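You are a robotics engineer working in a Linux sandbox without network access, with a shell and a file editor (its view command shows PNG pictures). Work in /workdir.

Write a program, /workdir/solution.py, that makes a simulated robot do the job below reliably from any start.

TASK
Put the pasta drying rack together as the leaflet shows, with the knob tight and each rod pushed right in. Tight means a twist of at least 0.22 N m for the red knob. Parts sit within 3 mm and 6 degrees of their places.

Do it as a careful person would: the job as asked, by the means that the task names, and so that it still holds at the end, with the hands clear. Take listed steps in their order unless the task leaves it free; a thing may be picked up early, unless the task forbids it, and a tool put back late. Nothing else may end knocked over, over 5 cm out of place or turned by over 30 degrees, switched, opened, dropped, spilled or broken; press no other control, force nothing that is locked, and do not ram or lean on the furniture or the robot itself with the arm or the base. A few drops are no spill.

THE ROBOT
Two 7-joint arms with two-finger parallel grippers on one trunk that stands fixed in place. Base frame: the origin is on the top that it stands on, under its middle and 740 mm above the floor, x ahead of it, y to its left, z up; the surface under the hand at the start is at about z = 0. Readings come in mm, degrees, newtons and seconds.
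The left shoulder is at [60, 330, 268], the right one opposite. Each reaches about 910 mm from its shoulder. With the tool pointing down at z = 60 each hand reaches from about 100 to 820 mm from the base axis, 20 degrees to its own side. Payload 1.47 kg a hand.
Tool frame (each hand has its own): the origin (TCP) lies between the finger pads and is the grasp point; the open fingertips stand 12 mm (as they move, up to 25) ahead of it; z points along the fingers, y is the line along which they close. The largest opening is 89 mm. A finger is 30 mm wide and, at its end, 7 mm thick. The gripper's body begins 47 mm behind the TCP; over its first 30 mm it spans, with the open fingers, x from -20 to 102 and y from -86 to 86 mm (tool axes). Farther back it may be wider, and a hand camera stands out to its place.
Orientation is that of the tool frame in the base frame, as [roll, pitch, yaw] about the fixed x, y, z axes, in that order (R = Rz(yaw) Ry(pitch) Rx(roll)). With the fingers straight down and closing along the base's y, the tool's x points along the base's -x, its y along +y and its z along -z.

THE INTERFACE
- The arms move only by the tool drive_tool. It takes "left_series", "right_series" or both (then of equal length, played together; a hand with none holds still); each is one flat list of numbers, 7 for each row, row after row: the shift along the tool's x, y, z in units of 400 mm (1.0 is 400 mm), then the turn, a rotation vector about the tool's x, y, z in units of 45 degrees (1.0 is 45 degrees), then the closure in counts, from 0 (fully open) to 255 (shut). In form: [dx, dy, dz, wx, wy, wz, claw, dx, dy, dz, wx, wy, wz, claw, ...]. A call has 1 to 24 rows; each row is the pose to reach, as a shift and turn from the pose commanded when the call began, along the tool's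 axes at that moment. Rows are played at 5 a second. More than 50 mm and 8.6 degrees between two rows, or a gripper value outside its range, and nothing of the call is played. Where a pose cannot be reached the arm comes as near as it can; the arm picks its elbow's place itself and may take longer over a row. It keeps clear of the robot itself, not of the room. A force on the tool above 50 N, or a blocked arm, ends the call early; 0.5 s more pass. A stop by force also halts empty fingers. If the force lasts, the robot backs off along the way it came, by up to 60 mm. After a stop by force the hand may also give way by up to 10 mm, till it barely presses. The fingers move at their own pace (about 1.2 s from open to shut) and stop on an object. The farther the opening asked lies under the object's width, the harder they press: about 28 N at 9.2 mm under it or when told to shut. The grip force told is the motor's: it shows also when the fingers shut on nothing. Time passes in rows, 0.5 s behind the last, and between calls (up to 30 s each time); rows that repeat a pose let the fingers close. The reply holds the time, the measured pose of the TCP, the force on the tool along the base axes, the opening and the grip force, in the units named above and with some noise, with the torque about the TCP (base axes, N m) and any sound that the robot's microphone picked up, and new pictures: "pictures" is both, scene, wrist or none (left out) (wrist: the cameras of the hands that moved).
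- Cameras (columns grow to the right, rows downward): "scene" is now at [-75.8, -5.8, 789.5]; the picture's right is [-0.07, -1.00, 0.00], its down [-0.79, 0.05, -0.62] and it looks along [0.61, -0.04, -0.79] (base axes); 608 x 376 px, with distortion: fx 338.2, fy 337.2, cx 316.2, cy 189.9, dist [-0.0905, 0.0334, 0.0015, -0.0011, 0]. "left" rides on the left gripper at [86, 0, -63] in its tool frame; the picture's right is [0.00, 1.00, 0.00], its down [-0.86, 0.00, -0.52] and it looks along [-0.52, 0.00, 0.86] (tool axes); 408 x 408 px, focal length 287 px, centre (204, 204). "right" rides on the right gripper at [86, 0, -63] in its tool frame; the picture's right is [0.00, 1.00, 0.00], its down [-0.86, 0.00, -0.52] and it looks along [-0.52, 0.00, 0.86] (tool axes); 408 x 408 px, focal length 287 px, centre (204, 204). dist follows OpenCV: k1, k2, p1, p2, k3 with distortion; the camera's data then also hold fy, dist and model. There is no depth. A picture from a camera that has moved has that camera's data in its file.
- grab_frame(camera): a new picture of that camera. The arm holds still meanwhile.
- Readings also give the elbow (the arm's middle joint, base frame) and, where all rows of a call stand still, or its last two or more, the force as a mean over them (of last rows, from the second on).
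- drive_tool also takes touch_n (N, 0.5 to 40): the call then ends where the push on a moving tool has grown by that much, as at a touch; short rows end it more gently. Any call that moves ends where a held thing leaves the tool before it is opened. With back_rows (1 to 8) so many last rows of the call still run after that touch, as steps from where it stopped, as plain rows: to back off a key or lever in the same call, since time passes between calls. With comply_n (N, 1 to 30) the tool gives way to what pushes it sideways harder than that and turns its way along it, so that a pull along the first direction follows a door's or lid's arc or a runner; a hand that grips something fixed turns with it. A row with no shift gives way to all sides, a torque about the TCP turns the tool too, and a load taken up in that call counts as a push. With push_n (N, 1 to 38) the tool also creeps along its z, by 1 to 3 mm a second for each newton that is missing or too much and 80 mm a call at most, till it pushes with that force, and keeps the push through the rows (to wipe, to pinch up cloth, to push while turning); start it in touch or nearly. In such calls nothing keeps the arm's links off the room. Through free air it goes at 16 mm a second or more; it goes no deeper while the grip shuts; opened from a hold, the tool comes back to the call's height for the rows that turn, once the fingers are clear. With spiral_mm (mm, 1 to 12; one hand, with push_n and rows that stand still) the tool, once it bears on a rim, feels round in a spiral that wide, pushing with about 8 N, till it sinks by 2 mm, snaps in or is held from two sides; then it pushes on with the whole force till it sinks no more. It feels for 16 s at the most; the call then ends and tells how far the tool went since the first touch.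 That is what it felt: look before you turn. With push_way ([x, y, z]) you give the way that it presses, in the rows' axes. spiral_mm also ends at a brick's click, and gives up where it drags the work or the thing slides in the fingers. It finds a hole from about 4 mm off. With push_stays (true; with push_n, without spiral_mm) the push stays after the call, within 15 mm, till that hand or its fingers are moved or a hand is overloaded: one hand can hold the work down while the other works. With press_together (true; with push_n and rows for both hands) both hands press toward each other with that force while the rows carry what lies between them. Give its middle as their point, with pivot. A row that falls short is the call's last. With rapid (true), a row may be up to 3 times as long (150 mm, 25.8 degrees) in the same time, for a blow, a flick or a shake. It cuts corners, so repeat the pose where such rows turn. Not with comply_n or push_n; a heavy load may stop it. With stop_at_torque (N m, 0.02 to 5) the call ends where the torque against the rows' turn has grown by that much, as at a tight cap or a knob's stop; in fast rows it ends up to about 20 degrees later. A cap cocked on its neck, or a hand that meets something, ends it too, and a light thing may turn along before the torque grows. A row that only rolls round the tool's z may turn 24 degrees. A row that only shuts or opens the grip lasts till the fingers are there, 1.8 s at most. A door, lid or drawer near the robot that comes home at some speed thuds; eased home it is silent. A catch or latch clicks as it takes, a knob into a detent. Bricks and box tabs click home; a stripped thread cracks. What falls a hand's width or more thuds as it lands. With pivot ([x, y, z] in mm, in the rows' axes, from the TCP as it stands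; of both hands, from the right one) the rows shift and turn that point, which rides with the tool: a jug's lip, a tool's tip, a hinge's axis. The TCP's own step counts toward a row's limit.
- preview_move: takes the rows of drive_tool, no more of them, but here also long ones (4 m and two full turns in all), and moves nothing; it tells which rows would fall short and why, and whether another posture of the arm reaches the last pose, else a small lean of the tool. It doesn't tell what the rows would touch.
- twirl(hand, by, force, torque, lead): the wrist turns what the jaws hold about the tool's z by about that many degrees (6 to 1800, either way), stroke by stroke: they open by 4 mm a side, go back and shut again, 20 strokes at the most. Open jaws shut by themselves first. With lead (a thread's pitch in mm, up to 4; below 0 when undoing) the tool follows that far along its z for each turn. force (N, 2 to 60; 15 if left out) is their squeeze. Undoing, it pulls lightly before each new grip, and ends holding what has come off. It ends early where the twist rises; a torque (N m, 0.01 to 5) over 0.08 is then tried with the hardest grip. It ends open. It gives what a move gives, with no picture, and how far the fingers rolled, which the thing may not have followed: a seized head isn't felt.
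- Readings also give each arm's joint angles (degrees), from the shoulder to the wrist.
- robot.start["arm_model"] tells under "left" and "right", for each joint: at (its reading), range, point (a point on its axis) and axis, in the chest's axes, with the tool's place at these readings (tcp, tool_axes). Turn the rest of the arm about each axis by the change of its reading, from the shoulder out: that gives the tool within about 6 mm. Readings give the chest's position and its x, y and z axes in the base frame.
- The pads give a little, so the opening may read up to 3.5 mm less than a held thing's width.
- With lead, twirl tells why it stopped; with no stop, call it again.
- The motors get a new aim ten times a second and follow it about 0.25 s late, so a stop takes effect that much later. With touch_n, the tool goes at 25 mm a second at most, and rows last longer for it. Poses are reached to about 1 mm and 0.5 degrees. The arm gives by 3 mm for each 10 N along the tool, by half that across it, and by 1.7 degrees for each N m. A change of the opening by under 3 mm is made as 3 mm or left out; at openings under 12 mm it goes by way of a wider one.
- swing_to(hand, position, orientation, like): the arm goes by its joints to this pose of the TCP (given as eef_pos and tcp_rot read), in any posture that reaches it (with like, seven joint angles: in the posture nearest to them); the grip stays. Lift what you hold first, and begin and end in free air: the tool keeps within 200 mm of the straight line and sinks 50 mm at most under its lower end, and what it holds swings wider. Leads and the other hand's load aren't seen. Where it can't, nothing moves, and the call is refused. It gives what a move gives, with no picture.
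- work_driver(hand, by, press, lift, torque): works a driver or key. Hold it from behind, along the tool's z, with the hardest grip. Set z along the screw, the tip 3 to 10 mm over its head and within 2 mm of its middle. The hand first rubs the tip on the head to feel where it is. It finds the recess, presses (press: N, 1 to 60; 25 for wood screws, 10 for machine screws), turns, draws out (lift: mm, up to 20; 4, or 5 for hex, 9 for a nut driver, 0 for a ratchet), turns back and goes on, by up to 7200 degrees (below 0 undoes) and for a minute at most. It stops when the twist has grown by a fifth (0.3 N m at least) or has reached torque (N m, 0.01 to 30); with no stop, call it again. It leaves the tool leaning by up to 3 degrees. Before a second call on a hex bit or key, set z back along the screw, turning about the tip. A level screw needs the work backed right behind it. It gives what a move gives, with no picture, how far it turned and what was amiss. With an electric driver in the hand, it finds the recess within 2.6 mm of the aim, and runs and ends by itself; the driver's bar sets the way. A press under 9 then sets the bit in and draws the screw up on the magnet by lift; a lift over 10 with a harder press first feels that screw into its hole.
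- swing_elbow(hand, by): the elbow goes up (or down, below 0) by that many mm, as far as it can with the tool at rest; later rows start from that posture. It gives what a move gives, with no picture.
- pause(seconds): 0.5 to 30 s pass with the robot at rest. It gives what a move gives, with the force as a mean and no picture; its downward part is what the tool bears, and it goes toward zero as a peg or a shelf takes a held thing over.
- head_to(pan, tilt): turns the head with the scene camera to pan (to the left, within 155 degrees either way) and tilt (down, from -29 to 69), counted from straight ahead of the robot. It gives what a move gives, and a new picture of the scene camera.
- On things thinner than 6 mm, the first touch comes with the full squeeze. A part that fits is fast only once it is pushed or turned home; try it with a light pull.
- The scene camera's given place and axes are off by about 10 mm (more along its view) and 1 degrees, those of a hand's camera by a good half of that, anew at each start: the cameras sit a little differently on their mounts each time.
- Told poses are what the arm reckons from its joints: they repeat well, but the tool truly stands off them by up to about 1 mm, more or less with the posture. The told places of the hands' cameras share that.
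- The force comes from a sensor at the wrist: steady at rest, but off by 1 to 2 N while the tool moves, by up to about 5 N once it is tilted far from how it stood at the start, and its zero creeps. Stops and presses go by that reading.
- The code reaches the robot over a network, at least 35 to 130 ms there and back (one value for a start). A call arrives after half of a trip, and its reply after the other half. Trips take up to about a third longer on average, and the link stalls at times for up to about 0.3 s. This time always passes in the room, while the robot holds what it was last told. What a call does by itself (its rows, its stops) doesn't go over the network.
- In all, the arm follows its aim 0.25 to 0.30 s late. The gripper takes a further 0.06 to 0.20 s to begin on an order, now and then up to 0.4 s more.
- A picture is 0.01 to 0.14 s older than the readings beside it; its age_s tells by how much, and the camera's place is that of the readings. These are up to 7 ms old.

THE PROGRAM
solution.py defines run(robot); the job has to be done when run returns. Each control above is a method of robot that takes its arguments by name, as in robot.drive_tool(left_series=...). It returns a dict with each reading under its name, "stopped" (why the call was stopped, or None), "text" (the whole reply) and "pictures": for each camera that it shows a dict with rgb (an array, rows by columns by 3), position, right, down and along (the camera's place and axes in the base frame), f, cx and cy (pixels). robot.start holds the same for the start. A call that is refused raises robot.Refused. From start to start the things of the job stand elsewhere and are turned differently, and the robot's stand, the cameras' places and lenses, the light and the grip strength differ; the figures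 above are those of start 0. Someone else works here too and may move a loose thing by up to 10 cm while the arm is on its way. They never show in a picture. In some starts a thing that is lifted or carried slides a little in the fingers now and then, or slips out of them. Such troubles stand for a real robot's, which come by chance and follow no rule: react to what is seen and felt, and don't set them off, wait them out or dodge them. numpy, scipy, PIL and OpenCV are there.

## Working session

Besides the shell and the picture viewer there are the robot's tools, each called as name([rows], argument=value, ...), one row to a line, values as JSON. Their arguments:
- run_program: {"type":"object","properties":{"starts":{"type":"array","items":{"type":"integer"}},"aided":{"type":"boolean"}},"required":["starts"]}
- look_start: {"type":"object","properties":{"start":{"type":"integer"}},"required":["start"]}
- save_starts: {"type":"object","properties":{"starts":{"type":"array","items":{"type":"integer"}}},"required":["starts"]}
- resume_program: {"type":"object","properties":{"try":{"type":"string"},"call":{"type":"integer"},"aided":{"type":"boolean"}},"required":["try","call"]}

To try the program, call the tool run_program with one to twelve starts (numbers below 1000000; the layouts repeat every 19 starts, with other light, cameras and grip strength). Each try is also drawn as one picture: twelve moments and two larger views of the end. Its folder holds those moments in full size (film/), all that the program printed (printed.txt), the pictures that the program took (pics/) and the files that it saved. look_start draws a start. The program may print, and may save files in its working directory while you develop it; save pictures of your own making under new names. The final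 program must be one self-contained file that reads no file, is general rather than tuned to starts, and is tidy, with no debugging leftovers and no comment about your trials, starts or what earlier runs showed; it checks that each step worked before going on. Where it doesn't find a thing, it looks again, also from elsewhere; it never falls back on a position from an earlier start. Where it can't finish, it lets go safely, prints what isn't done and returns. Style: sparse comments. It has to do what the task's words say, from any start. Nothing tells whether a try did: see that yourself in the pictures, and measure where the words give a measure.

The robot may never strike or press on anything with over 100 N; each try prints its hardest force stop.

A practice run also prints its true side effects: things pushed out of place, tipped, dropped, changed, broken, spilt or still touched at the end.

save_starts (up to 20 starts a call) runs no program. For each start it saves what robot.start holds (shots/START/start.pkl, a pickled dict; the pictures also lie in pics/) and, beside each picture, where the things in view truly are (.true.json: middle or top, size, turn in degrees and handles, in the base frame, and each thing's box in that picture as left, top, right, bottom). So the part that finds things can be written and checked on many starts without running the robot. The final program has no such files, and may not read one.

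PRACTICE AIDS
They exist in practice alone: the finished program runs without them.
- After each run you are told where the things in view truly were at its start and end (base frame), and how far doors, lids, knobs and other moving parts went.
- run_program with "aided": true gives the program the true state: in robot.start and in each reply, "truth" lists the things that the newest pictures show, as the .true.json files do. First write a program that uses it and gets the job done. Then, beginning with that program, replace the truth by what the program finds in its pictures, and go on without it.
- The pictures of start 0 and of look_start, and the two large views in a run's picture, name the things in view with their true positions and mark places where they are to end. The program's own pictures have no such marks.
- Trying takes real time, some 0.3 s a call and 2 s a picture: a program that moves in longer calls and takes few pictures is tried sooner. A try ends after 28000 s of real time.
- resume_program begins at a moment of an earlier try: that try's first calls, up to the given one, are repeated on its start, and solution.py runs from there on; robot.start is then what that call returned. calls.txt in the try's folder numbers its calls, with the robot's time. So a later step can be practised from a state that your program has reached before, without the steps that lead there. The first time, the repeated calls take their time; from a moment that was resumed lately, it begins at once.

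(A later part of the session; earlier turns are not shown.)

run_program(starts=[47,48,49,50,51,52,53,54,55,56])

```text
start 47: the program ran to its end; ended at 1281 s after 658 calls; force stops 0; side effects: none; picture: runs/038_start47/film.png
truly, at the start (base frame, mm): notched foot middle [538.0, 7.0, 12.0], turned 152.0 degrees; arched foot middle [388.0, -280.0, 22.0], turned 90.0 degrees; rack post middle [464.0, -261.0, 35.0], turned -180.0 degrees; pale hub middle [558.0, -402.0, 29.0], turned -99.0 degrees; drying rod middle [643.0, 294.0, 27.0], turned -3.0 degrees; drying rod middle [605.0, 296.0, 27.0], turned -3.0 degrees; drying rod middle [567.0, 298.0, 27.0], turned -3.0 degrees; drying rod middle [529.0, 300.0, 27.0], turned -3.0 degrees; red collar middle [683.0, -126.0, 16.0], turned -99.0 degrees; dark hub middle [553.0, -275.0, 29.0], turned 90.0 degrees; drying rod middle [491.0, 301.0, 27.0], turned -3.0 degrees; drying rod middle [453.0, 303.0, 27.0], turned -3.0 degrees; drying rod middle [415.0, 305.0, 27.0], turned -3.0 degrees; drying rod middle [377.0, 307.0, 27.0], turned -3.0 degrees; brass washer middle [638.0, -320.0, 19.0], turned 90.0 degrees; red knob middle [642.0, -259.0, 26.0], turned 39.0 degrees
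truly, at the end (base frame, mm): notched foot middle [488.0, 31.0, 12.0], turned 133.0 degrees; arched foot middle [488.0, 31.0, 12.0], turned 43.0 degrees; rack post middle [488.0, 31.0, 135.0], turned 132.0 degrees; pale hub middle [488.0, 31.0, 180.0], turned -46.0 degrees; drying rod middle [425.0, 95.0, 171.0], turned -133.0 degrees; drying rod middle [548.0, -36.0, 171.0], turned -141.0 degrees; drying rod middle [424.0, -32.0, 172.0], turned -43.0 degrees; drying rod middle [554.0, 91.0, 172.0], turned -56.0 degrees; red collar middle [488.0, 31.0, 207.0], turned -47.0 degrees; dark hub middle [488.0, 31.0, 234.0], turned 133.0 degrees; drying rod middle [492.0, 121.0, 225.0], turned -175.0 degrees; drying rod middle [484.0, -58.0, 225.0], turned 0.0 degrees; drying rod middle [398.0, 35.0, 225.0], turned -90.0 degrees; drying rod middle [577.0, 25.0, 225.0], turned -103.0 degrees; brass washer middle [488.0, 31.0, 254.0], turned 42.0 degrees; red knob middle [488.0, 31.0, 271.0], turned 13.0 degrees
The rack is together, with the knob tight and all eight rods pushed in.

start 48: the program ran to its end; ended at 1284 s after 650 calls; force stops 0; side effects: none; picture: runs/038_start48/film.png
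truly, at the start (base frame, mm): notched foot middle [483.0, 89.0, 12.0], turned -170.0 degrees; arched foot middle [388.0, -280.0, 22.0], turned 90.0 degrees; rack post middle [464.0, -261.0, 35.0], turned -180.0 degrees; pale hub middle [539.0, -422.0, 29.0], turned 75.0 degrees; drying rod middle [643.0, 337.0, 27.0], turned 1.0 degrees; drying rod middle [605.0, 336.0, 27.0], turned 1.0 degrees; drying rod middle [567.0, 336.0, 27.0], turned 1.0 degrees; drying rod middle [529.0, 335.0, 27.0], turned 1.0 degrees; red collar middle [557.0, -93.0, 18.0], turned -153.0 degrees; dark hub middle [553.0, -275.0, 29.0], turned 90.0 degrees; drying rod middle [491.0, 334.0, 27.0], turned 1.0 degrees; drying rod middle [453.0, 334.0, 27.0], turned 1.0 degrees; drying rod middle [415.0, 333.0, 27.0], turned 1.0 degrees; drying rod middle [377.0, 332.0, 27.0], turned 1.0 degrees; brass washer middle [638.0, -320.0, 19.0], turned 90.0 degrees; red knob middle [638.0, -230.0, 26.0], turned 90.0 degrees
truly, at the end (base frame, mm): notched foot middle [476.0, 45.0, 12.0], turned 146.0 degrees; arched foot middle [476.0, 44.0, 12.0], turned -124.0 degrees; rack post middle [476.0, 45.0, 135.0], turned 146.0 degrees; pale hub middle [476.0, 45.0, 180.0], turned 146.0 degrees; drying rod middle [401.0, 94.0, 172.0], turned -115.0 degrees; drying rod middle [550.0, -6.0, 172.0], turned -133.0 degrees; drying rod middle [424.0, -29.0, 172.0], turned -33.0 degrees; drying rod middle [527.0, 118.0, 172.0], turned 153.0 degrees; red collar middle [476.0, 44.0, 207.0], turned -124.0 degrees; dark hub middle [476.0, 45.0, 234.0], turned 145.0 degrees; drying rod middle [388.0, 29.0, 225.0], turned -78.0 degrees; drying rod middle [564.0, 61.0, 225.0], turned -88.0 degrees; drying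 rod middle [491.0, -44.0, 226.0], turned 10.0 degrees; drying rod middle [460.0, 133.0, 225.0], turned -162.0 degrees; brass washer middle [476.0, 44.0, 254.0], turned 153.0 degrees; red knob middle [476.0, 45.0, 271.0], turned 118.0 degrees
The rack is together, with the knob tight and all eight rods pushed in.

start 49: the program ran to its end; ended at 1347 s after 645 calls; force stops 0; side effects: none; picture: runs/038_start49/film.png
truly, at the start (base frame, mm): notched foot middle [450.0, 103.0, 12.0], turned -153.0 degrees; arched foot middle [388.0, -180.0, 22.0], turned 90.0 degrees; rack post middle [464.0, -161.0, 35.0], turned -180.0 degrees; pale hub middle [552.0, -340.0, 28.0], turned 108.0 degrees; drying rod middle [630.0, 416.0, 27.0], turned -1.0 degrees; drying rod middle [592.0, 417.0, 27.0], turned -1.0 degrees; drying rod middle [554.0, 417.0, 27.0], turned -1.0 degrees; drying rod middle [516.0, 417.0, 27.0], turned -1.0 degrees; red collar middle [574.0, -21.0, 18.0], turned 1.0 degrees; dark hub middle [553.0, -175.0, 29.0], turned 90.0 degrees; drying rod middle [478.0, 418.0, 27.0], turned -1.0 degrees; drying rod middle [440.0, 418.0, 27.0], turned -1.0 degrees; drying rod middle [402.0, 418.0, 27.0], turned -1.0 degrees; drying rod middle [364.0, 419.0, 27.0], turned -1.0 degrees; brass washer middle [638.0, -220.0, 19.0], turned 90.0 degrees; red knob middle [638.0, -130.0, 26.0], turned 90.0 degrees
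truly, at the end (base frame, mm): notched foot middle [474.0, 138.0, 12.0], turned -137.0 degrees; arched foot middle [474.0, 138.0, 12.0], turned -46.0 degrees; rack post middle [474.0, 138.0, 135.0], turned 133.0 degrees; pale hub middle [474.0, 138.0, 180.0], turned 45.0 degrees; drying rod middle [539.0, 75.0, 172.0], turned -136.0 degrees; drying rod middle [411.0, 202.0, 172.0], turned -133.0 degrees; drying rod middle [536.0, 203.0, 172.0], turned -51.0 degrees; drying rod middle [412.0, 73.0, 172.0], turned -41.0 degrees; red collar middle [474.0, 138.0, 207.0], turned 45.0 degrees; dark hub middle [474.0, 138.0, 234.0], turned 134.0 degrees; drying rod middle [478.0, 228.0, 225.0], turned -175.0 degrees; drying rod middle [471.0, 48.0, 225.0], turned 0.0 degrees; drying rod middle [384.0, 139.0, 225.0], turned -83.0 degrees; drying rod middle [564.0, 135.0, 225.0], turned 96.0 degrees; brass washer middle [474.0, 138.0, 254.0], turned 104.0 degrees; red knob middle [474.0, 138.0, 271.0], turned 96.0 degrees
The rack is together, with the knob tight and all eight rods pushed in.

start 50: the program ran to its end; ended at 1401 s after 678 calls; force stops 0; side effects: none; picture: runs/038_start50/film.png
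truly, at the start (base frame, mm): notched foot middle [434.0, 12.0, 12.0], turned -146.0 degrees; arched foot middle [388.0, -280.0, 22.0], turned 90.0 degrees; rack post middle [464.0, -261.0, 35.0], turned -180.0 degrees; pale hub middle [601.0, -441.0, 28.0], turned 165.0 degrees; drying rod middle [642.0, 285.0, 27.0], turned -5.0 degrees; drying rod middle [604.0, 289.0, 27.0], turned -5.0 degrees; drying rod middle [566.0, 293.0, 27.0], turned -5.0 degrees; drying rod middle [528.0, 296.0, 27.0], turned -5.0 degrees; red collar middle [687.0, -413.0, 15.0], turned 85.0 degrees; dark hub middle [553.0, -275.0, 29.0], turned 90.0 degrees; drying rod middle [490.0, 300.0, 27.0], turned -5.0 degrees; drying rod middle [452.0, 303.0, 27.0], turned -5.0 degrees; drying rod middle [415.0, 307.0, 27.0], turned -5.0 degrees; drying rod middle [377.0, 311.0, 27.0], turned -5.0 degrees; brass washer middle [638.0, -320.0, 19.0], turned 90.0 degrees; red knob middle [632.0, -203.0, 26.0], turned -166.0 degrees
truly, at the end (base frame, mm): notched foot middle [473.0, 35.0, 12.0], turned -46.0 degrees; arched foot middle [473.0, 35.0, 12.0], turned -136.0 degrees; rack post middle [473.0, 35.0, 135.0], turned 133.0 degrees; pale hub middle [473.0, 35.0, 180.0], turned -135.0 degrees; drying rod middle [410.0, 99.0, 172.0], turned -127.0 degrees; drying rod middle [535.0, -29.0, 172.0], turned -137.0 degrees; drying rod middle [408.0, -27.0, 172.0], turned -45.0 degrees; drying rod middle [537.0, 98.0, 172.0], turned -54.0 degrees; red collar middle [473.0, 35.0, 207.0], turned 134.0 degrees; dark hub middle [473.0, 35.0, 234.0], turned 134.0 degrees; drying rod middle [383.0, 38.0, 225.0], turned -89.0 degrees; drying rod middle [563.0, 33.0, 225.0], turned -99.0 degrees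; drying rod middle [473.0, -54.0, 225.0], turned 1.0 degrees; drying rod middle [476.0, 125.0, 226.0], turned -174.0 degrees; brass washer middle [473.0, 35.0, 254.0], turned 43.0 degrees; red knob middle [473.0, 35.0, 271.0], turned 175.0 degrees
The rack is together, with the knob tight and all eight rods pushed in.

start 51: the program ran to its end; ended at 1624 s after 810 calls; force stops 0; side effects: none; picture: runs/038_start51/film.png
truly, at the start (base frame, mm): notched foot middle [465.0, -29.0, 12.0], turned -112.0 degrees; arched foot middle [614.0, -348.0, 22.0], turned 135.0 degrees; rack post middle [654.0, -281.0, 35.0], turned -135.0 degrees; pale hub middle [875.0, -304.0, 29.0], turned 1.0 degrees; drying rod middle [381.0, 229.0, 27.0], turned 45.0 degrees; drying rod middle [354.0, 202.0, 27.0], turned 45.0 degrees; drying rod middle [327.0, 175.0, 27.0], turned 45.0 degrees; drying rod middle [300.0, 148.0, 27.0], turned 45.0 degrees; red collar middle [686.0, -3.0, 14.0], turned -87.0 degrees; dark hub middle [727.0, -228.0, 29.0], turned 135.0 degrees; drying rod middle [273.0, 122.0, 27.0], turned 45.0 degrees; drying rod middle [246.0, 95.0, 27.0], turned 45.0 degrees; drying rod middle [219.0, 68.0, 27.0], turned 45.0 degrees; drying rod middle [192.0, 41.0, 27.0], turned 45.0 degrees; brass washer middle [819.0, -199.0, 19.0], turned 135.0 degrees; red knob middle [755.0, -136.0, 26.0], turned 135.0 degrees
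truly, at the end (base frame, mm): notched foot middle [503.0, -5.0, 12.0], turned -92.0 degrees; arched foot middle [503.0, -5.0, 12.0], turned 178.0 degrees; rack post middle [503.0, -5.0, 135.0], turned 90.0 degrees; pale hub middle [503.0, -5.0, 180.0], turned 91.0 degrees; drying rod middle [503.0, 85.0, 172.0], turned -172.0 degrees; drying rod middle [411.0, -9.0, 171.0], turned -84.0 degrees; drying rod middle [593.0, -5.0, 172.0], turned -99.0 degrees; drying rod middle [442.0, 61.0, 225.0], turned -135.0 degrees; red collar middle [503.0, -5.0, 207.0], turned -179.0 degrees; dark hub middle [503.0, -4.0, 234.0], turned 179.0 degrees; drying rod middle [439.0, -66.0, 225.0], turned -46.0 degrees; drying rod middle [569.0, 57.0, 225.0], turned 141.0 degrees; drying rod middle [565.0, -69.0, 225.0], turned 36.0 degrees; drying rod middle [508.0, -96.0, 171.0], turned 13.0 degrees; brass washer middle [503.0, -4.0, 254.0], turned 136.0 degrees; red knob middle [503.0, -5.0, 271.0], turned 141.0 degrees
The rack is together, with the knob tight and all eight rods pushed in.

start 52: the program ran to its end; ended at 1342 s after 663 calls; force stops 0; side effects: none; picture: runs/038_start52/film.png
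truly, at the start (base frame, mm): notched foot middle [493.0, -77.0, 12.0], turned -161.0 degrees; arched foot middle [388.0, -380.0, 22.0], turned 90.0 degrees; rack post middle [464.0, -361.0, 35.0], turned -180.0 degrees; pale hub middle [553.0, -534.0, 29.0], turned 81.0 degrees; drying rod middle [649.0, 173.0, 27.0], turned -2.0 degrees; drying rod middle [611.0, 174.0, 27.0], turned -2.0 degrees; drying rod middle [573.0, 176.0, 27.0], turned -2.0 degrees; drying rod middle [535.0, 177.0, 27.0], turned -2.0 degrees; red collar middle [430.0, -192.0, 18.0], turned -101.0 degrees; dark hub middle [553.0, -375.0, 29.0], turned 90.0 degrees; drying rod middle [497.0, 178.0, 27.0], turned -2.0 degrees; drying rod middle [459.0, 180.0, 27.0], turned -2.0 degrees; drying rod middle [421.0, 181.0, 27.0], turned -2.0 degrees; drying rod middle [383.0, 183.0, 27.0], turned -2.0 degrees; brass washer middle [638.0, -420.0, 19.0], turned 90.0 degrees; red knob middle [645.0, -357.0, 26.0], turned -159.0 degrees
truly, at the end (base frame, mm): notched foot middle [457.0, -68.0, 12.0], turned -139.0 degrees; arched foot middle [457.0, -68.0, 12.0], turned -49.0 degrees; rack post middle [457.0, -68.0, 135.0], turned 130.0 degrees; pale hub middle [457.0, -68.0, 180.0], turned 130.0 degrees; drying rod middle [398.0, 0.0, 172.0], turned -130.0 degrees; drying rod middle [516.0, -136.0, 171.0], turned -139.0 degrees; drying rod middle [387.0, -124.0, 172.0], turned -50.0 degrees; drying rod middle [527.0, -12.0, 172.0], turned -60.0 degrees; red collar middle [457.0, -68.0, 207.0], turned -140.0 degrees; dark hub middle [457.0, -68.0, 234.0], turned 130.0 degrees; drying rod middle [467.0, 21.0, 225.0], turned -15.0 degrees; drying rod middle [449.0, -157.0, 225.0], turned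 -3.0 degrees; drying rod middle [368.0, -59.0, 225.0], turned -94.0 degrees; drying rod middle [546.0, -77.0, 225.0], turned -98.0 degrees; brass washer middle [457.0, -68.0, 254.0], turned 42.0 degrees; red knob middle [457.0, -68.0, 271.0], turned -50.0 degrees
The rack is together, with the knob tight and all eight rods pushed in.

start 53: the program ran to its end; ended at 1364 s after 674 calls; force stops 0; side effects: none; picture: runs/038_start53/film.png
truly, at the start (base frame, mm): notched foot middle [595.0, -10.0, 12.0], turned -2.0 degrees; arched foot middle [390.0, -386.0, 22.0], turned 91.0 degrees; rack post middle [465.0, -367.0, 35.0], turned -179.0 degrees; pale hub middle [569.0, -519.0, 29.0], turned -25.0 degrees; drying rod middle [646.0, 222.0, 27.0], turned 3.0 degrees; drying rod middle [608.0, 220.0, 27.0], turned 3.0 degrees; drying rod middle [570.0, 218.0, 27.0], turned 3.0 degrees; drying rod middle [532.0, 216.0, 27.0], turned 3.0 degrees; red collar middle [661.0, -274.0, 18.0], turned -23.0 degrees; dark hub middle [555.0, -379.0, 29.0], turned 91.0 degrees; drying rod middle [494.0, 214.0, 27.0], turned 3.0 degrees; drying rod middle [457.0, 212.0, 27.0], turned 3.0 degrees; drying rod middle [419.0, 210.0, 27.0], turned 3.0 degrees; drying rod middle [381.0, 208.0, 27.0], turned 3.0 degrees; brass washer middle [640.0, -423.0, 19.0], turned 91.0 degrees; red knob middle [639.0, -333.0, 26.0], turned 91.0 degrees
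truly, at the end (base frame, mm): notched foot middle [479.0, -43.0, 12.0], turned 47.0 degrees; arched foot middle [479.0, -43.0, 12.0], turned -42.0 degrees; rack post middle [479.0, -43.0, 135.0], turned 137.0 degrees; pale hub middle [479.0, -43.0, 180.0], turned -42.0 degrees; drying rod middle [537.0, 26.0, 172.0], turned -47.0 degrees; drying rod middle [421.0, -111.0, 172.0], turned -38.0 degrees; drying rod middle [414.0, 18.0, 172.0], turned -132.0 degrees; drying rod middle [547.0, -102.0, 172.0], turned -131.0 degrees; red collar middle [479.0, -43.0, 207.0], turned -132.0 degrees; dark hub middle [479.0, -43.0, 234.0], turned 138.0 degrees; drying rod middle [476.0, 46.0, 225.0], turned -170.0 degrees; drying rod middle [481.0, -133.0, 226.0], turned 3.0 degrees; drying rod middle [390.0, -46.0, 225.0], turned -87.0 degrees; drying rod middle [569.0, -41.0, 225.0], turned -97.0 degrees; brass washer middle [479.0, -43.0, 254.0], turned 56.0 degrees; red knob middle [479.0, -43.0, 271.0], turned 170.0 degrees
The rack is together, with the knob tight and all eight rods pushed in.

start 54: the program ran to its end; ended at 1293 s after 643 calls; force stops 0; side effects: none; picture: runs/038_start54/film.png
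truly, at the start (base frame, mm): notched foot middle [515.0, 71.0, 12.0], turned 37.0 degrees; arched foot middle [338.0, -230.0, 22.0], turned 90.0 degrees; rack post middle [414.0, -211.0, 35.0], turned -180.0 degrees; pale hub middle [530.0, -379.0, 29.0], turned -17.0 degrees; drying rod middle [604.0, 352.0, 27.0], turned -1.0 degrees; drying rod middle [566.0, 353.0, 27.0], turned -1.0 degrees; drying rod middle [528.0, 353.0, 27.0], turned -1.0 degrees; drying rod middle [490.0, 354.0, 27.0], turned -1.0 degrees; red collar middle [605.0, -124.0, 18.0], turned 90.0 degrees; dark hub middle [503.0, -225.0, 29.0], turned 90.0 degrees; drying rod middle [452.0, 354.0, 27.0], turned -1.0 degrees; drying rod middle [414.0, 355.0, 27.0], turned -1.0 degrees; drying rod middle [376.0, 355.0, 27.0], turned -1.0 degrees; drying rod middle [338.0, 356.0, 27.0], turned -1.0 degrees; brass washer middle [588.0, -270.0, 19.0], turned 90.0 degrees; red knob middle [618.0, -180.0, 26.0], turned 86.0 degrees
truly, at the end (base frame, mm): notched foot middle [474.0, 81.0, 12.0], turned 45.0 degrees; arched foot middle [474.0, 81.0, 12.0], turned -45.0 degrees; rack post middle [474.0, 81.0, 135.0], turned 135.0 degrees; pale hub middle [474.0, 81.0, 180.0], turned 46.0 degrees; drying rod middle [409.0, 142.0, 172.0], turned -125.0 degrees; drying rod middle [540.0, 20.0, 172.0], turned -135.0 degrees; drying rod middle [414.0, 14.0, 171.0], turned -33.0 degrees; drying rod middle [535.0, 147.0, 172.0], turned -50.0 degrees; red collar middle [474.0, 81.0, 207.0], turned 136.0 degrees; dark hub middle [474.0, 81.0, 234.0], turned 136.0 degrees; drying rod middle [472.0, 170.0, 225.0], turned -6.0 degrees; drying rod middle [476.0, -9.0, 225.0], turned 4.0 degrees; drying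 rod middle [385.0, 78.0, 225.0], turned 85.0 degrees; drying rod middle [564.0, 81.0, 225.0], turned -98.0 degrees; brass washer middle [474.0, 81.0, 254.0], turned 134.0 degrees; red knob middle [474.0, 81.0, 271.0], turned 56.0 degrees
The rack is together, with the knob tight and all eight rods pushed in.

start 55: the program ran to its end; ended at 1351 s after 671 calls; force stops 0; side effects: none; picture: runs/038_start55/film.png
truly, at the start (base frame, mm): notched foot middle [523.0, -30.0, 12.0], turned 10.0 degrees; arched foot middle [388.0, -330.0, 22.0], turned 90.0 degrees; rack post middle [464.0, -311.0, 35.0], turned -180.0 degrees; pale hub middle [553.0, -435.0, 29.0], turned 90.0 degrees; drying rod middle [660.0, 270.0, 27.0], turned 2.0 degrees; drying rod middle [622.0, 268.0, 27.0], turned 2.0 degrees; drying rod middle [584.0, 267.0, 27.0], turned 2.0 degrees; drying rod middle [546.0, 266.0, 27.0], turned 2.0 degrees; red collar middle [663.0, -147.0, 18.0], turned -104.0 degrees; dark hub middle [553.0, -325.0, 29.0], turned 90.0 degrees; drying rod middle [508.0, 265.0, 27.0], turned 2.0 degrees; drying rod middle [470.0, 263.0, 27.0], turned 2.0 degrees; drying rod middle [432.0, 262.0, 27.0], turned 2.0 degrees; drying rod middle [394.0, 261.0, 27.0], turned 2.0 degrees; brass washer middle [638.0, -370.0, 19.0], turned 90.0 degrees; red knob middle [655.0, -274.0, 26.0], turned 102.0 degrees
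truly, at the end (base frame, mm): notched foot middle [474.0, 11.0, 12.0], turned 48.0 degrees; arched foot middle [474.0, 11.0, 12.0], turned -42.0 degrees; rack post middle [474.0, 11.0, 135.0], turned 139.0 degrees; pale hub middle [474.0, 11.0, 180.0], turned 139.0 degrees; drying rod middle [532.0, 79.0, 172.0], turned -49.0 degrees; drying rod middle [416.0, -58.0, 171.0], turned -37.0 degrees; drying rod middle [407.0, 71.0, 172.0], turned -130.0 degrees; drying rod middle [544.0, -45.0, 172.0], turned -129.0 degrees; red collar middle [474.0, 11.0, 207.0], turned -41.0 degrees; dark hub middle [474.0, 11.0, 234.0], turned 139.0 degrees; drying rod middle [470.0, 100.0, 225.0], turned -169.0 degrees; drying rod middle [479.0, -79.0, 225.0], turned 5.0 degrees; drying rod middle [385.0, 4.0, 225.0], turned -78.0 degrees; drying rod middle [563.0, 17.0, 226.0], turned -92.0 degrees; brass washer middle [474.0, 10.0, 254.0], turned 168.0 degrees; red knob middle [474.0, 11.0, 271.0], turned 118.0 degrees
The rack is together, with the knob tight and all eight rods pushed in.

start 56: the program ran to its end; ended at 1351 s after 664 calls; force stops 0; side effects: none; picture: runs/038_start56/film.png
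truly, at the start (base frame, mm): notched foot middle [526.0, -1.0, 12.0], turned -14.0 degrees; arched foot middle [388.0, -280.0, 22.0], turned 90.0 degrees; rack post middle [464.0, -261.0, 35.0], turned -180.0 degrees; pale hub middle [553.0, -385.0, 29.0], turned 90.0 degrees; drying rod middle [627.0, 252.0, 27.0], turned 1.0 degrees; drying rod middle [589.0, 252.0, 27.0], turned 1.0 degrees; drying rod middle [551.0, 251.0, 27.0], turned 1.0 degrees; drying rod middle [513.0, 251.0, 27.0], turned 1.0 degrees; red collar middle [384.0, -126.0, 18.0], turned -29.0 degrees; dark hub middle [553.0, -275.0, 29.0], turned 90.0 degrees; drying rod middle [475.0, 250.0, 27.0], turned 1.0 degrees; drying rod middle [437.0, 250.0, 27.0], turned 1.0 degrees; drying rod middle [399.0, 249.0, 27.0], turned 1.0 degrees; drying rod middle [361.0, 249.0, 27.0], turned 1.0 degrees; brass washer middle [638.0, -320.0, 19.0], turned 90.0 degrees; red knob middle [660.0, -260.0, 26.0], turned -2.0 degrees
truly, at the end (base frame, mm): notched foot middle [504.0, 16.0, 12.0], turned -46.0 degrees; arched foot middle [504.0, 16.0, 12.0], turned 44.0 degrees; rack post middle [504.0, 16.0, 135.0], turned 134.0 degrees; pale hub middle [504.0, 16.0, 180.0], turned 136.0 degrees; drying rod middle [567.0, 80.0, 172.0], turned -53.0 degrees; drying rod middle [441.0, -48.0, 172.0], turned -44.0 degrees; drying rod middle [440.0, 79.0, 172.0], turned -133.0 degrees; drying rod middle [568.0, -47.0, 172.0], turned -135.0 degrees; red collar middle [504.0, 16.0, 207.0], turned -45.0 degrees; dark hub middle [504.0, 16.0, 234.0], turned 136.0 degrees; drying rod middle [415.0, 16.0, 225.0], turned -88.0 degrees; drying rod middle [594.0, 17.0, 225.0], turned -97.0 degrees; drying rod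 middle [506.0, -74.0, 225.0], turned 4.0 degrees; drying rod middle [502.0, 106.0, 225.0], turned -171.0 degrees; brass washer middle [504.0, 16.0, 254.0], turned 134.0 degrees; red knob middle [504.0, 16.0, 271.0], turned -25.0 degrees
The rack is together, with the knob tight and all eight rods pushed in.
```

```bash
cd /workdir; for s in 47 48 49 50 51 52 53 54 55 56; do echo "-- $s"; grep "MISHAP\|REFUSED\| ! \|final\|find \|pressed\|touched" runs/038_start$s/notes.txt | cut -c1-170; echo "dabs $(grep -c dab runs/038_start$s/notes.txt)"; done; ls runs/038_start51 | grep -v "^v[0-9]\|^cp_"
```

```text
-- 47
[34 v15] MISHAP Failed('the notched foot is not where it should be') | None | take < set_foot < build
[38 v17] find notched foot at [540.17   9.96   0.  ] 0.82 [481.54   2.11   0.59] [0.   0.01 1.  ]
[288 v93]    ! twirl stopped: the twist at the wrist rose to the torque asked for
[656 v219]  final [1.7  1.52 1.94 1.49 1.06 1.04 0.8  0.9 ]
dabs 0
-- 48
[290 v90]    ! twirl stopped: the twist at the wrist rose to the torque asked for
[648 v208]  final [ 1.37 -0.47  0.93 -0.02  0.88  0.12  0.95  1.18]
dabs 1
-- 49
[88 v31] REFUSED swing_to it found no way there; nothing moved
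[88 v31] REFUSED swing_to it found no way there; nothing moved
[279 v86]    ! twirl stopped: the twist at the wrist rose to the torque asked for
[641 v210]  final [1.04 0.81 0.91 1.25 0.67 1.38 1.18 0.8 ]
dabs 0
-- 50
[40 v16]    ! drive_tool stopped in row 4 (left hand): the held thing left the tool; the commanded pose is now the measured one
[40 v16] MISHAP Failed('the notched foot is not where it should be') | stopped in row 4 (left hand): the held thing left the tool; the commanded pose is now the measured 
[46 v18] find notched foot at [434.42  12.09   0.  ] 0.91 [437.11  13.9    0.28] [0. 0. 1.]
[133 v45]    ! drive_tool stopped in row 5 (right hand): the held thing left the tool; the commanded pose is now the measured one
[133 v45] MISHAP Failed('the pale hub is not where it should be') | stopped in row 5 (right hand): the held thing left the tool; the commanded pose is now the measured on
[144 v49] find pale hub at [ 601.72 -440.31    0.  ] 0.85 [ 597.72 -449.44    6.02] [-0.   -0.19  0.98]
[314 v100]    ! twirl stopped: the twist at the wrist rose to the torque asked for
[676 v220]  final [ 1.18 -0.02  1.2   0.27  1.04  0.31  1.01  1.46]
dabs 1
-- 51
[209 v64] MISHAP Failed('the right arm finds no way') | None | follow < take < lower_on < fit_part < build
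[228 v69] REFUSED swing_to it found no way there; nothing moved
[228 v69] REFUSED swing_to it found no way there; nothing moved
[228 v69] REFUSED swing_to it found no way there; nothing moved
[228 v69] REFUSED swing_to it found no way there; nothing moved
[228 v69] REFUSED swing_to it found no way there; nothing moved
[228 v69] REFUSED swing_to it found no way there; nothing moved
[228 v69] REFUSED swing_to it found no way there; nothing moved
[228 v69] MISHAP Failed('the right arm finds no way') | None | follow < bring < lower_on < fit_part < build
[232 v71] REFUSED swing_to it found no way there; nothing moved
[232 v71] REFUSED swing_to it found no way there; nothing moved
[232 v71] REFUSED swing_to it found no way there; nothing moved
[232 v71] REFUSED swing_to it found no way there; nothing moved
[232 v71] REFUSED swing_to it found no way there; nothing moved
[232 v71] REFUSED swing_to it found no way there; nothing moved
[232 v71] REFUSED swing_to it found no way there; nothing moved
[232 v71] MISHAP Failed('the right arm finds no way') | None | follow < bring < lower_on < fit_part < build
[236 v73] REFUSED swing_to it found no way there; nothing moved
[236 v73] REFUSED swing_to it found no way there; nothing moved
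[236 v73] REFUSED swing_to it found no way there; nothing moved
[236 v73] REFUSED swing_to it found no way there; nothing moved
[236 v73] REFUSED swing_to it found no way there; nothing moved
[236 v73] REFUSED swing_to it found no way there; nothing moved
[236 v73] REFUSED swing_to it found no way there; nothing moved
[236 v73] MISHAP Failed('the right arm finds no way') | None | follow < bring < lower_on < fit_part < build
[240 v75] REFUSED swing_to it found no way there; nothing moved
[240 v75] REFUSED swing_to it found no way there; nothing moved
[240 v75] REFUSED swing_to it found no way there; nothing moved
[240 v75] REFUSED swing_to it found no way there; nothing moved
[240 v75] REFUSED swing_to it found no way there; nothing moved
[240 v75] REFUSED swing_to it found no way there; nothing moved
[240 v75] REFUSED swing_to it found no way there; nothing moved
[240 v75] MISHAP Failed('the right arm finds no way') | None | follow < bring < lower_on < fit_part < build
[244 v77] REFUSED swing_to it found no way there; nothing moved
[244 v77] REFUSED swing_to it found no way there; nothing moved
[244 v77] REFUSED swing_to it found no way there; nothing moved
[244 v77] REFUSED swing_to it found no way there; nothing moved
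[244 v77] REFUSED swing_to it found no way there; nothing moved
[244 v77] REFUSED swing_to it found no way there; nothing moved
[244 v77] REFUSED swing_to it found no way there; nothing moved
[244 v77] MISHAP Failed('the right arm finds no way') | None | follow < bring < lower_on < fit_part < build
[248 v79] REFUSED swing_to it found no way there; nothing moved
[248 v79] REFUSED swing_to it found no way there; nothing moved
[248 v79] REFUSED swing_to it found no way there; nothing moved
[248 v79] REFUSED swing_to it found no way there; nothing moved
[248 v79] REFUSED swing_to it found no way there; nothing moved
[248 v79] REFUSED swing_to it found no way there; nothing moved
[326 v98]    ! twirl stopped: the twist at the wrist rose to the torque asked for
[569 v177]    ! swing_to heard: thud, thud
[569 v177]    ! swing_to stopped (right hand): the held thing left the tool; the commanded pose is now the measured one
[569 v177] MISHAP Failed('the rod 7 is not where it should be') | stopped (right hand): the held thing left the tool; the commanded pose is now the measured one | check_h
[579 v181] find rod 7 at [405.65 -45.13   0.  ] 0.84 [405.34  26.11  15.47] [ 1.   -0.02 -0.04]
[731 v227]  final [ 0.01  2.72  3.61 -0.14  1.48  0.78  1.1  -0.22]
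[739 v227]  pressed True span 359.9 [array([ 0.7,  2.5, -1.7]), array([-0.4, -1.2,  0.3])]
[748 v229]  final [-0.13  2.43  3.51 -0.11  0.9   0.74  0.9   0.84]
[757 v229]  pressed True span 361.6 [array([ 1.2,  0.8, -0.8]), array([-1.4,  0.3,  0.2])]
[767 v231]  final [-0.04  2.59  2.92 -0.3   0.87  0.59  0.97  0.85]
dabs 0
-- 52
[286 v86]    ! twirl stopped: the twist at the wrist rose to the torque asked for
[646 v204]  final [1.62 1.84 0.94 1.13 2.78 1.31 1.07 0.84]
[653 v204]  pressed True span 359.0 [array([ 0.4,  1.2, -0.1]), array([-0.3, -1.7, -0.2])]
[661 v206]  final [1.47 1.63 0.85 1.16 2.73 0.63 1.44 0.73]
dabs 1
-- 53
[286 v88]    ! twirl stopped: the twist at the wrist rose to the torque asked for
[432 v136]    ! drive_tool stopped in row 5 (left hand): the held thing left the tool; the commanded pose is now the measured one
[432 v136] MISHAP Failed('the rod 4 is not where it should be') | stopped in row 5 (left hand): the held thing left the tool; the commanded pose is now the measured one |
[442 v140] find rod 4 at [532.34 215.44   0.  ] 0.85 [533.33 215.17  26.78] [-0.06  1.    0.  ]
[672 v216]  final [0.72 1.15 1.17 1.74 0.59 1.06 0.9  1.03]
dabs 1
-- 54
[83 v31] REFUSED swing_to it found no way there; nothing moved
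[83 v31] REFUSED swing_to it found no way there; nothing moved
[83 v31] REFUSED swing_to it found no way there; nothing moved
[83 v31] REFUSED swing_to it found no way there; nothing moved
[83 v31] REFUSED swing_to it found no way there; nothing moved
[269 v86]    ! twirl stopped: the twist at the wrist rose to the torque asked for
[636 v208]  final [ 1.41 -0.09  0.91  0.04  1.44  0.94  0.72  0.18]
dabs 0
-- 55
[115 v38] touched on the way True [ 0.58  1.17  6.54  0.33 -0.29  0.16]
[116 v38] MISHAP Failed('the pale hub is not where it should be') | None | take < lower_on < fit_part < build
[124 v42] find pale hub at [ 552.99 -433.58    0.  ] 0.80 [ 580.52 -422.71   10.08] [-0.   -0.01  1.  ]
[307 v95]    ! twirl stopped: the twist at the wrist rose to the torque asked for
[669 v215]  final [-0.3   1.5   0.87 -0.74  1.92  1.38  1.65  0.44]
dabs 1
-- 56
[41 v17]    ! swing_to stopped (left hand): the held thing left the tool; the commanded pose is now the measured one
[41 v17] MISHAP Failed('the notched foot is not where it should be') | stopped (left hand): the held thing left the tool; the commanded pose is now the measured one | che
[47 v19] find notched foot at [508.46  12.02   0.  ] 0.88 [522.85   1.16   0.02] [-0. -0.  1.]
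[103 v38] REFUSED swing_to it found no way there; nothing moved
[104 v38] REFUSED swing_to it found no way there; nothing moved
[298 v93]    ! twirl stopped: the twist at the wrist rose to the torque asked for
[359 v114] REFUSED swing_to it found no way there; nothing moved
[449 v142] REFUSED swing_to it found no way there; nothing moved
[658 v211]  final [1.46 1.21 1.04 1.4  0.96 1.19 1.32 1.48]
dabs 0
calls.txt
film
film.png
log.txt
notes.txt
pics
printed.txt
ref_01.pkl
ref_02.pkl
ref_03.pkl
ref_04.pkl
ref_05.pkl
ref_06.pkl
ref_07.pkl
ref_08.pkl
ref_09.pkl
ref_10.pkl
ref_11.pkl
ref_12.pkl
ref_13.pkl
ref_14.pkl
ref_15.pkl
ref_16.pkl
ref_17.pkl
ref_18.pkl
ref_19.pkl
ref_20.pkl
ref_21.pkl
ref_22.pkl
ref_23.pkl
ref_24.pkl
ref_25.pkl
ref_26.pkl
ref_27.pkl
ref_28.pkl
ref_29.pkl
ref_30.pkl
ref_31.pkl
ref_32.pkl
ref_33.pkl
ref_34.pkl
ref_35.pkl
ref_36.pkl
ref_37.pkl
ref_38.pkl
ref_39.pkl
ref_40.pkl
ref_41.pkl
solution.py
swings.pkl
```

```bash
cd /workdir; cat dev/swivel.py
```

```text
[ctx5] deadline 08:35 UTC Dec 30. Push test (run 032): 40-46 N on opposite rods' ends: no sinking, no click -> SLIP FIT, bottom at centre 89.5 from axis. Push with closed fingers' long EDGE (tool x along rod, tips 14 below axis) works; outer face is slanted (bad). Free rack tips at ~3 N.
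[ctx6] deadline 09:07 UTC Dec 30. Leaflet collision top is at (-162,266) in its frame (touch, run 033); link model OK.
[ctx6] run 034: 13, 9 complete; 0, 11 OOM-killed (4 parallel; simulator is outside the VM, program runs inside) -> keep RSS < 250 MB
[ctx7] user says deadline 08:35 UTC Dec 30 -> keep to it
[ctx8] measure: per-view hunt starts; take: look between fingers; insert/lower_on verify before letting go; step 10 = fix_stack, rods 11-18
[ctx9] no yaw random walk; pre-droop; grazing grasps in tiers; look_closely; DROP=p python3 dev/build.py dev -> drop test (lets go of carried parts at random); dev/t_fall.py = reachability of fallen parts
"""true lateral offset of each rod's middle from its bore's axis, averaged over the last views"""
import pickle,glob,sys,numpy as np
np.set_printoptions(precision=1,suppress=True,linewidth=200)
A=[]
for d in sorted(sum((glob.glob('/workdir/runs/'+a) for a in sys.argv[1:]),[])):
    T={}
    for f in sorted(glob.glob(d+'/v*.pkl'))[-2:]:
        for t in pickle.load(open(f,'rb'))['state'].get('truth',[]): T[(t['name'],tuple(np.round(np.array(t['centre'])/20)))]=t
    T=list(T.values()); hubs={t['name']:t for t in T if 'hub' in t['name']}; out=[]
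    for t in T:
        if t['name']=='drying rod' and t['centre'][2]>150:
            up=t['centre'][2]>200; h=hubs['dark hub' if up else 'pale hub']
            v=np.subtract(t['centre'],h['centre']); a=np.degrees(np.arctan2(v[1],v[0]))
            e=(a-h['yaw']-45*up+45)%90-45; out.append((up,round(a/45)*45,np.radians(e)*89.5,v[2]+19-13.7))
    out.sort(); A+=out
    print(d[-7:],' '.join(f"{'U' if u else 'L'}{a}:{e:+.1f}" for u,a,e,z in out))
A=np.array(A,float); print('rms',A[:,2].std(),'>2.5:',(np.abs(A[:,2])>2.5).mean(),'droop',A[:,3].mean(), 'corr', np.corrcoef(np.abs(A[:,2]),A[:,3])[0,1])
```

```bash
cd /workdir; grep "== \| in True\| in False\|sits\|drooped\| rod 0\|final\|pressed" runs/038_start51/notes.txt | tail -62 | cut -c1-150
```

```text
[48 v19] == 2 fitting the arched foot t=118 real=288 cpu=49 rss=278
[77 v28] == 3 fitting the post t=160 real=358 cpu=57 rss=278
[111 v37] == 4 fitting the pale hub t=213 real=428 cpu=66 rss=278
[143 v46] == 5 fitting the collar t=267 real=503 cpu=74 rss=278
[179 v55] == 6 fitting the dark hub t=330 real=597 cpu=84 rss=278
[208 v64] == 7 fitting the washer t=381 real=686 cpu=93 rss=278
[209 v64] == 7 fitting the washer t=384 real=706 cpu=103 rss=278
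[228 v69] == 7 fitting the washer t=431 real=771 cpu=109 rss=278
[232 v71] == 7 fitting the washer t=440 real=794 cpu=112 rss=278
[236 v73] == 7 fitting the washer t=447 real=815 cpu=114 rss=278
[240 v75] == 7 fitting the washer t=462 real=850 cpu=117 rss=278
[244 v77] == 7 fitting the washer t=477 real=881 cpu=120 rss=278
[268 v85] == 8 fitting the knob t=528 real=973 cpu=132 rss=278
[300 v94] == 9 tightening the knob t=579 real=1054 cpu=143 rss=278
[332 v100] == 10 finding the bores t=794 real=1523 cpu=152 rss=278
[338 v102] == 11 putting in rod 1 t=806 real=1538 cpu=157 rss=278
[375 v114]  in True felt -0.1 [ 0.91 -0.14  0.93] [ 0.8  1.1 -0.4]
[376 v114]  drooped False [ 0.9  0.  -1.2]
[380 v116]  rod 0.75
[382 v116]  sits [ 2.6  -1.04  1.38  0.48  2.54  0.03]
[382 v116] == 12 putting in rod 2 t=885 real=1727 cpu=177 rss=278
[420 v128]  in True felt 0.8 [0.86 0.   1.07] [-0.1 -0.9 -0.3]
[421 v128]  drooped False [-0.2 -0.1  0. ]
[425 v130]  rod 0.77
[427 v130]  sits [ 2.54 -2.38  0.59  1.66  2.02  0.02]
[427 v130] == 13 putting in rod 3 t=961 real=1911 cpu=196 rss=278
[460 v142]  in True felt 0.8 [ 0.3  -0.23  0.97] [ 1.   0.9 -2.4]
[461 v142]  drooped False [ 1.7  0.  -2.7]
[465 v144]  rod 0.87
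[467 v144]  sits [ 2.87  0.22  1.6  -0.44  1.89 -0.05]
[467 v144] == 14 putting in rod 4 t=1030 real=2072 cpu=215 rss=278
[506 v158]  in True felt -1.0 [0.81 0.5  0.88] [ 0.7  0.7 -0.1]
[507 v158]  drooped False [ 0.4  0.8 -0.4]
[511 v160]  rod 0.79
[513 v160]  sits [ 2.69 -2.59  1.25  2.35  2.07 -0.05]
[513 v160] == 15 putting in rod 5 t=1108 real=2288 cpu=237 rss=278
[547 v172]  in True felt -0.1 [ 0.72 -0.9   1.03] [-0.1  1.5 -1.5]
[548 v172]  drooped False [-0.2  1.4  0. ]
[552 v174]  rod 0.74
[554 v174]  sits [ 3.18 -2.22 -0.17  2.36  2.05 -0.01]
[554 v174] == 16 putting in rod 6 t=1184 real=2483 cpu=255 rss=278
[569 v177] == 16 putting in rod 6 t=1206 real=2511 cpu=259 rss=278
[626 v195]  in True felt -0.1 [ 0.86 -1.    1.43] [ 1.1 -0.1 -0.2]
[627 v195]  drooped False [-0.4  0.   0.4]
[631 v197]  rod 0.91
[633 v197]  sits [ 3.02  0.54  1.9  -0.39  2.13  0.  ]
[633 v197] == 17 putting in rod 7 t=1343 real=2783 cpu=295 rss=278
[670 v209]  in True felt -0.0 [ 0.39 -0.26  0.68] [0.  0.5 1.4]
[671 v209]  drooped False [0.8 1.4 0.4]
[675 v211]  rod 0.84
[677 v211]  sits [ 2.82 -1.1   1.08  0.99  1.92 -0.01]
[677 v211] == 18 putting in rod 8 t=1424 real=3006 cpu=317 rss=278
[719 v223]  in True felt 0.0 [ 0.31 -0.23  0.58] [ 1.3  2.2 -1.1]
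[720 v223]  drooped False [ 1.2  2.1 -0.5]
[724 v225]  rod 0.75
[726 v225]  sits [ 2.66 -0.85  0.69  0.13  2.18 -0.01]
[726 v225] == 19 making sure that all rods are right in t=1510 real=3219 cpu=339 rss=278
[731 v227]  final [ 0.01  2.72  3.61 -0.14  1.48  0.78  1.1  -0.22]
[739 v227]  pressed True span 359.9 [array([ 0.7,  2.5, -1.7]), array([-0.4, -1.2,  0.3])]
[748 v229]  final [-0.13  2.43  3.51 -0.11  0.9   0.74  0.9   0.84]
[757 v229]  pressed True span 361.6 [array([ 1.2,  0.8, -0.8]), array([-1.4,  0.3,  0.2])]
[767 v231]  final [-0.04  2.59  2.92 -0.3   0.87  0.59  0.97  0.85]
```

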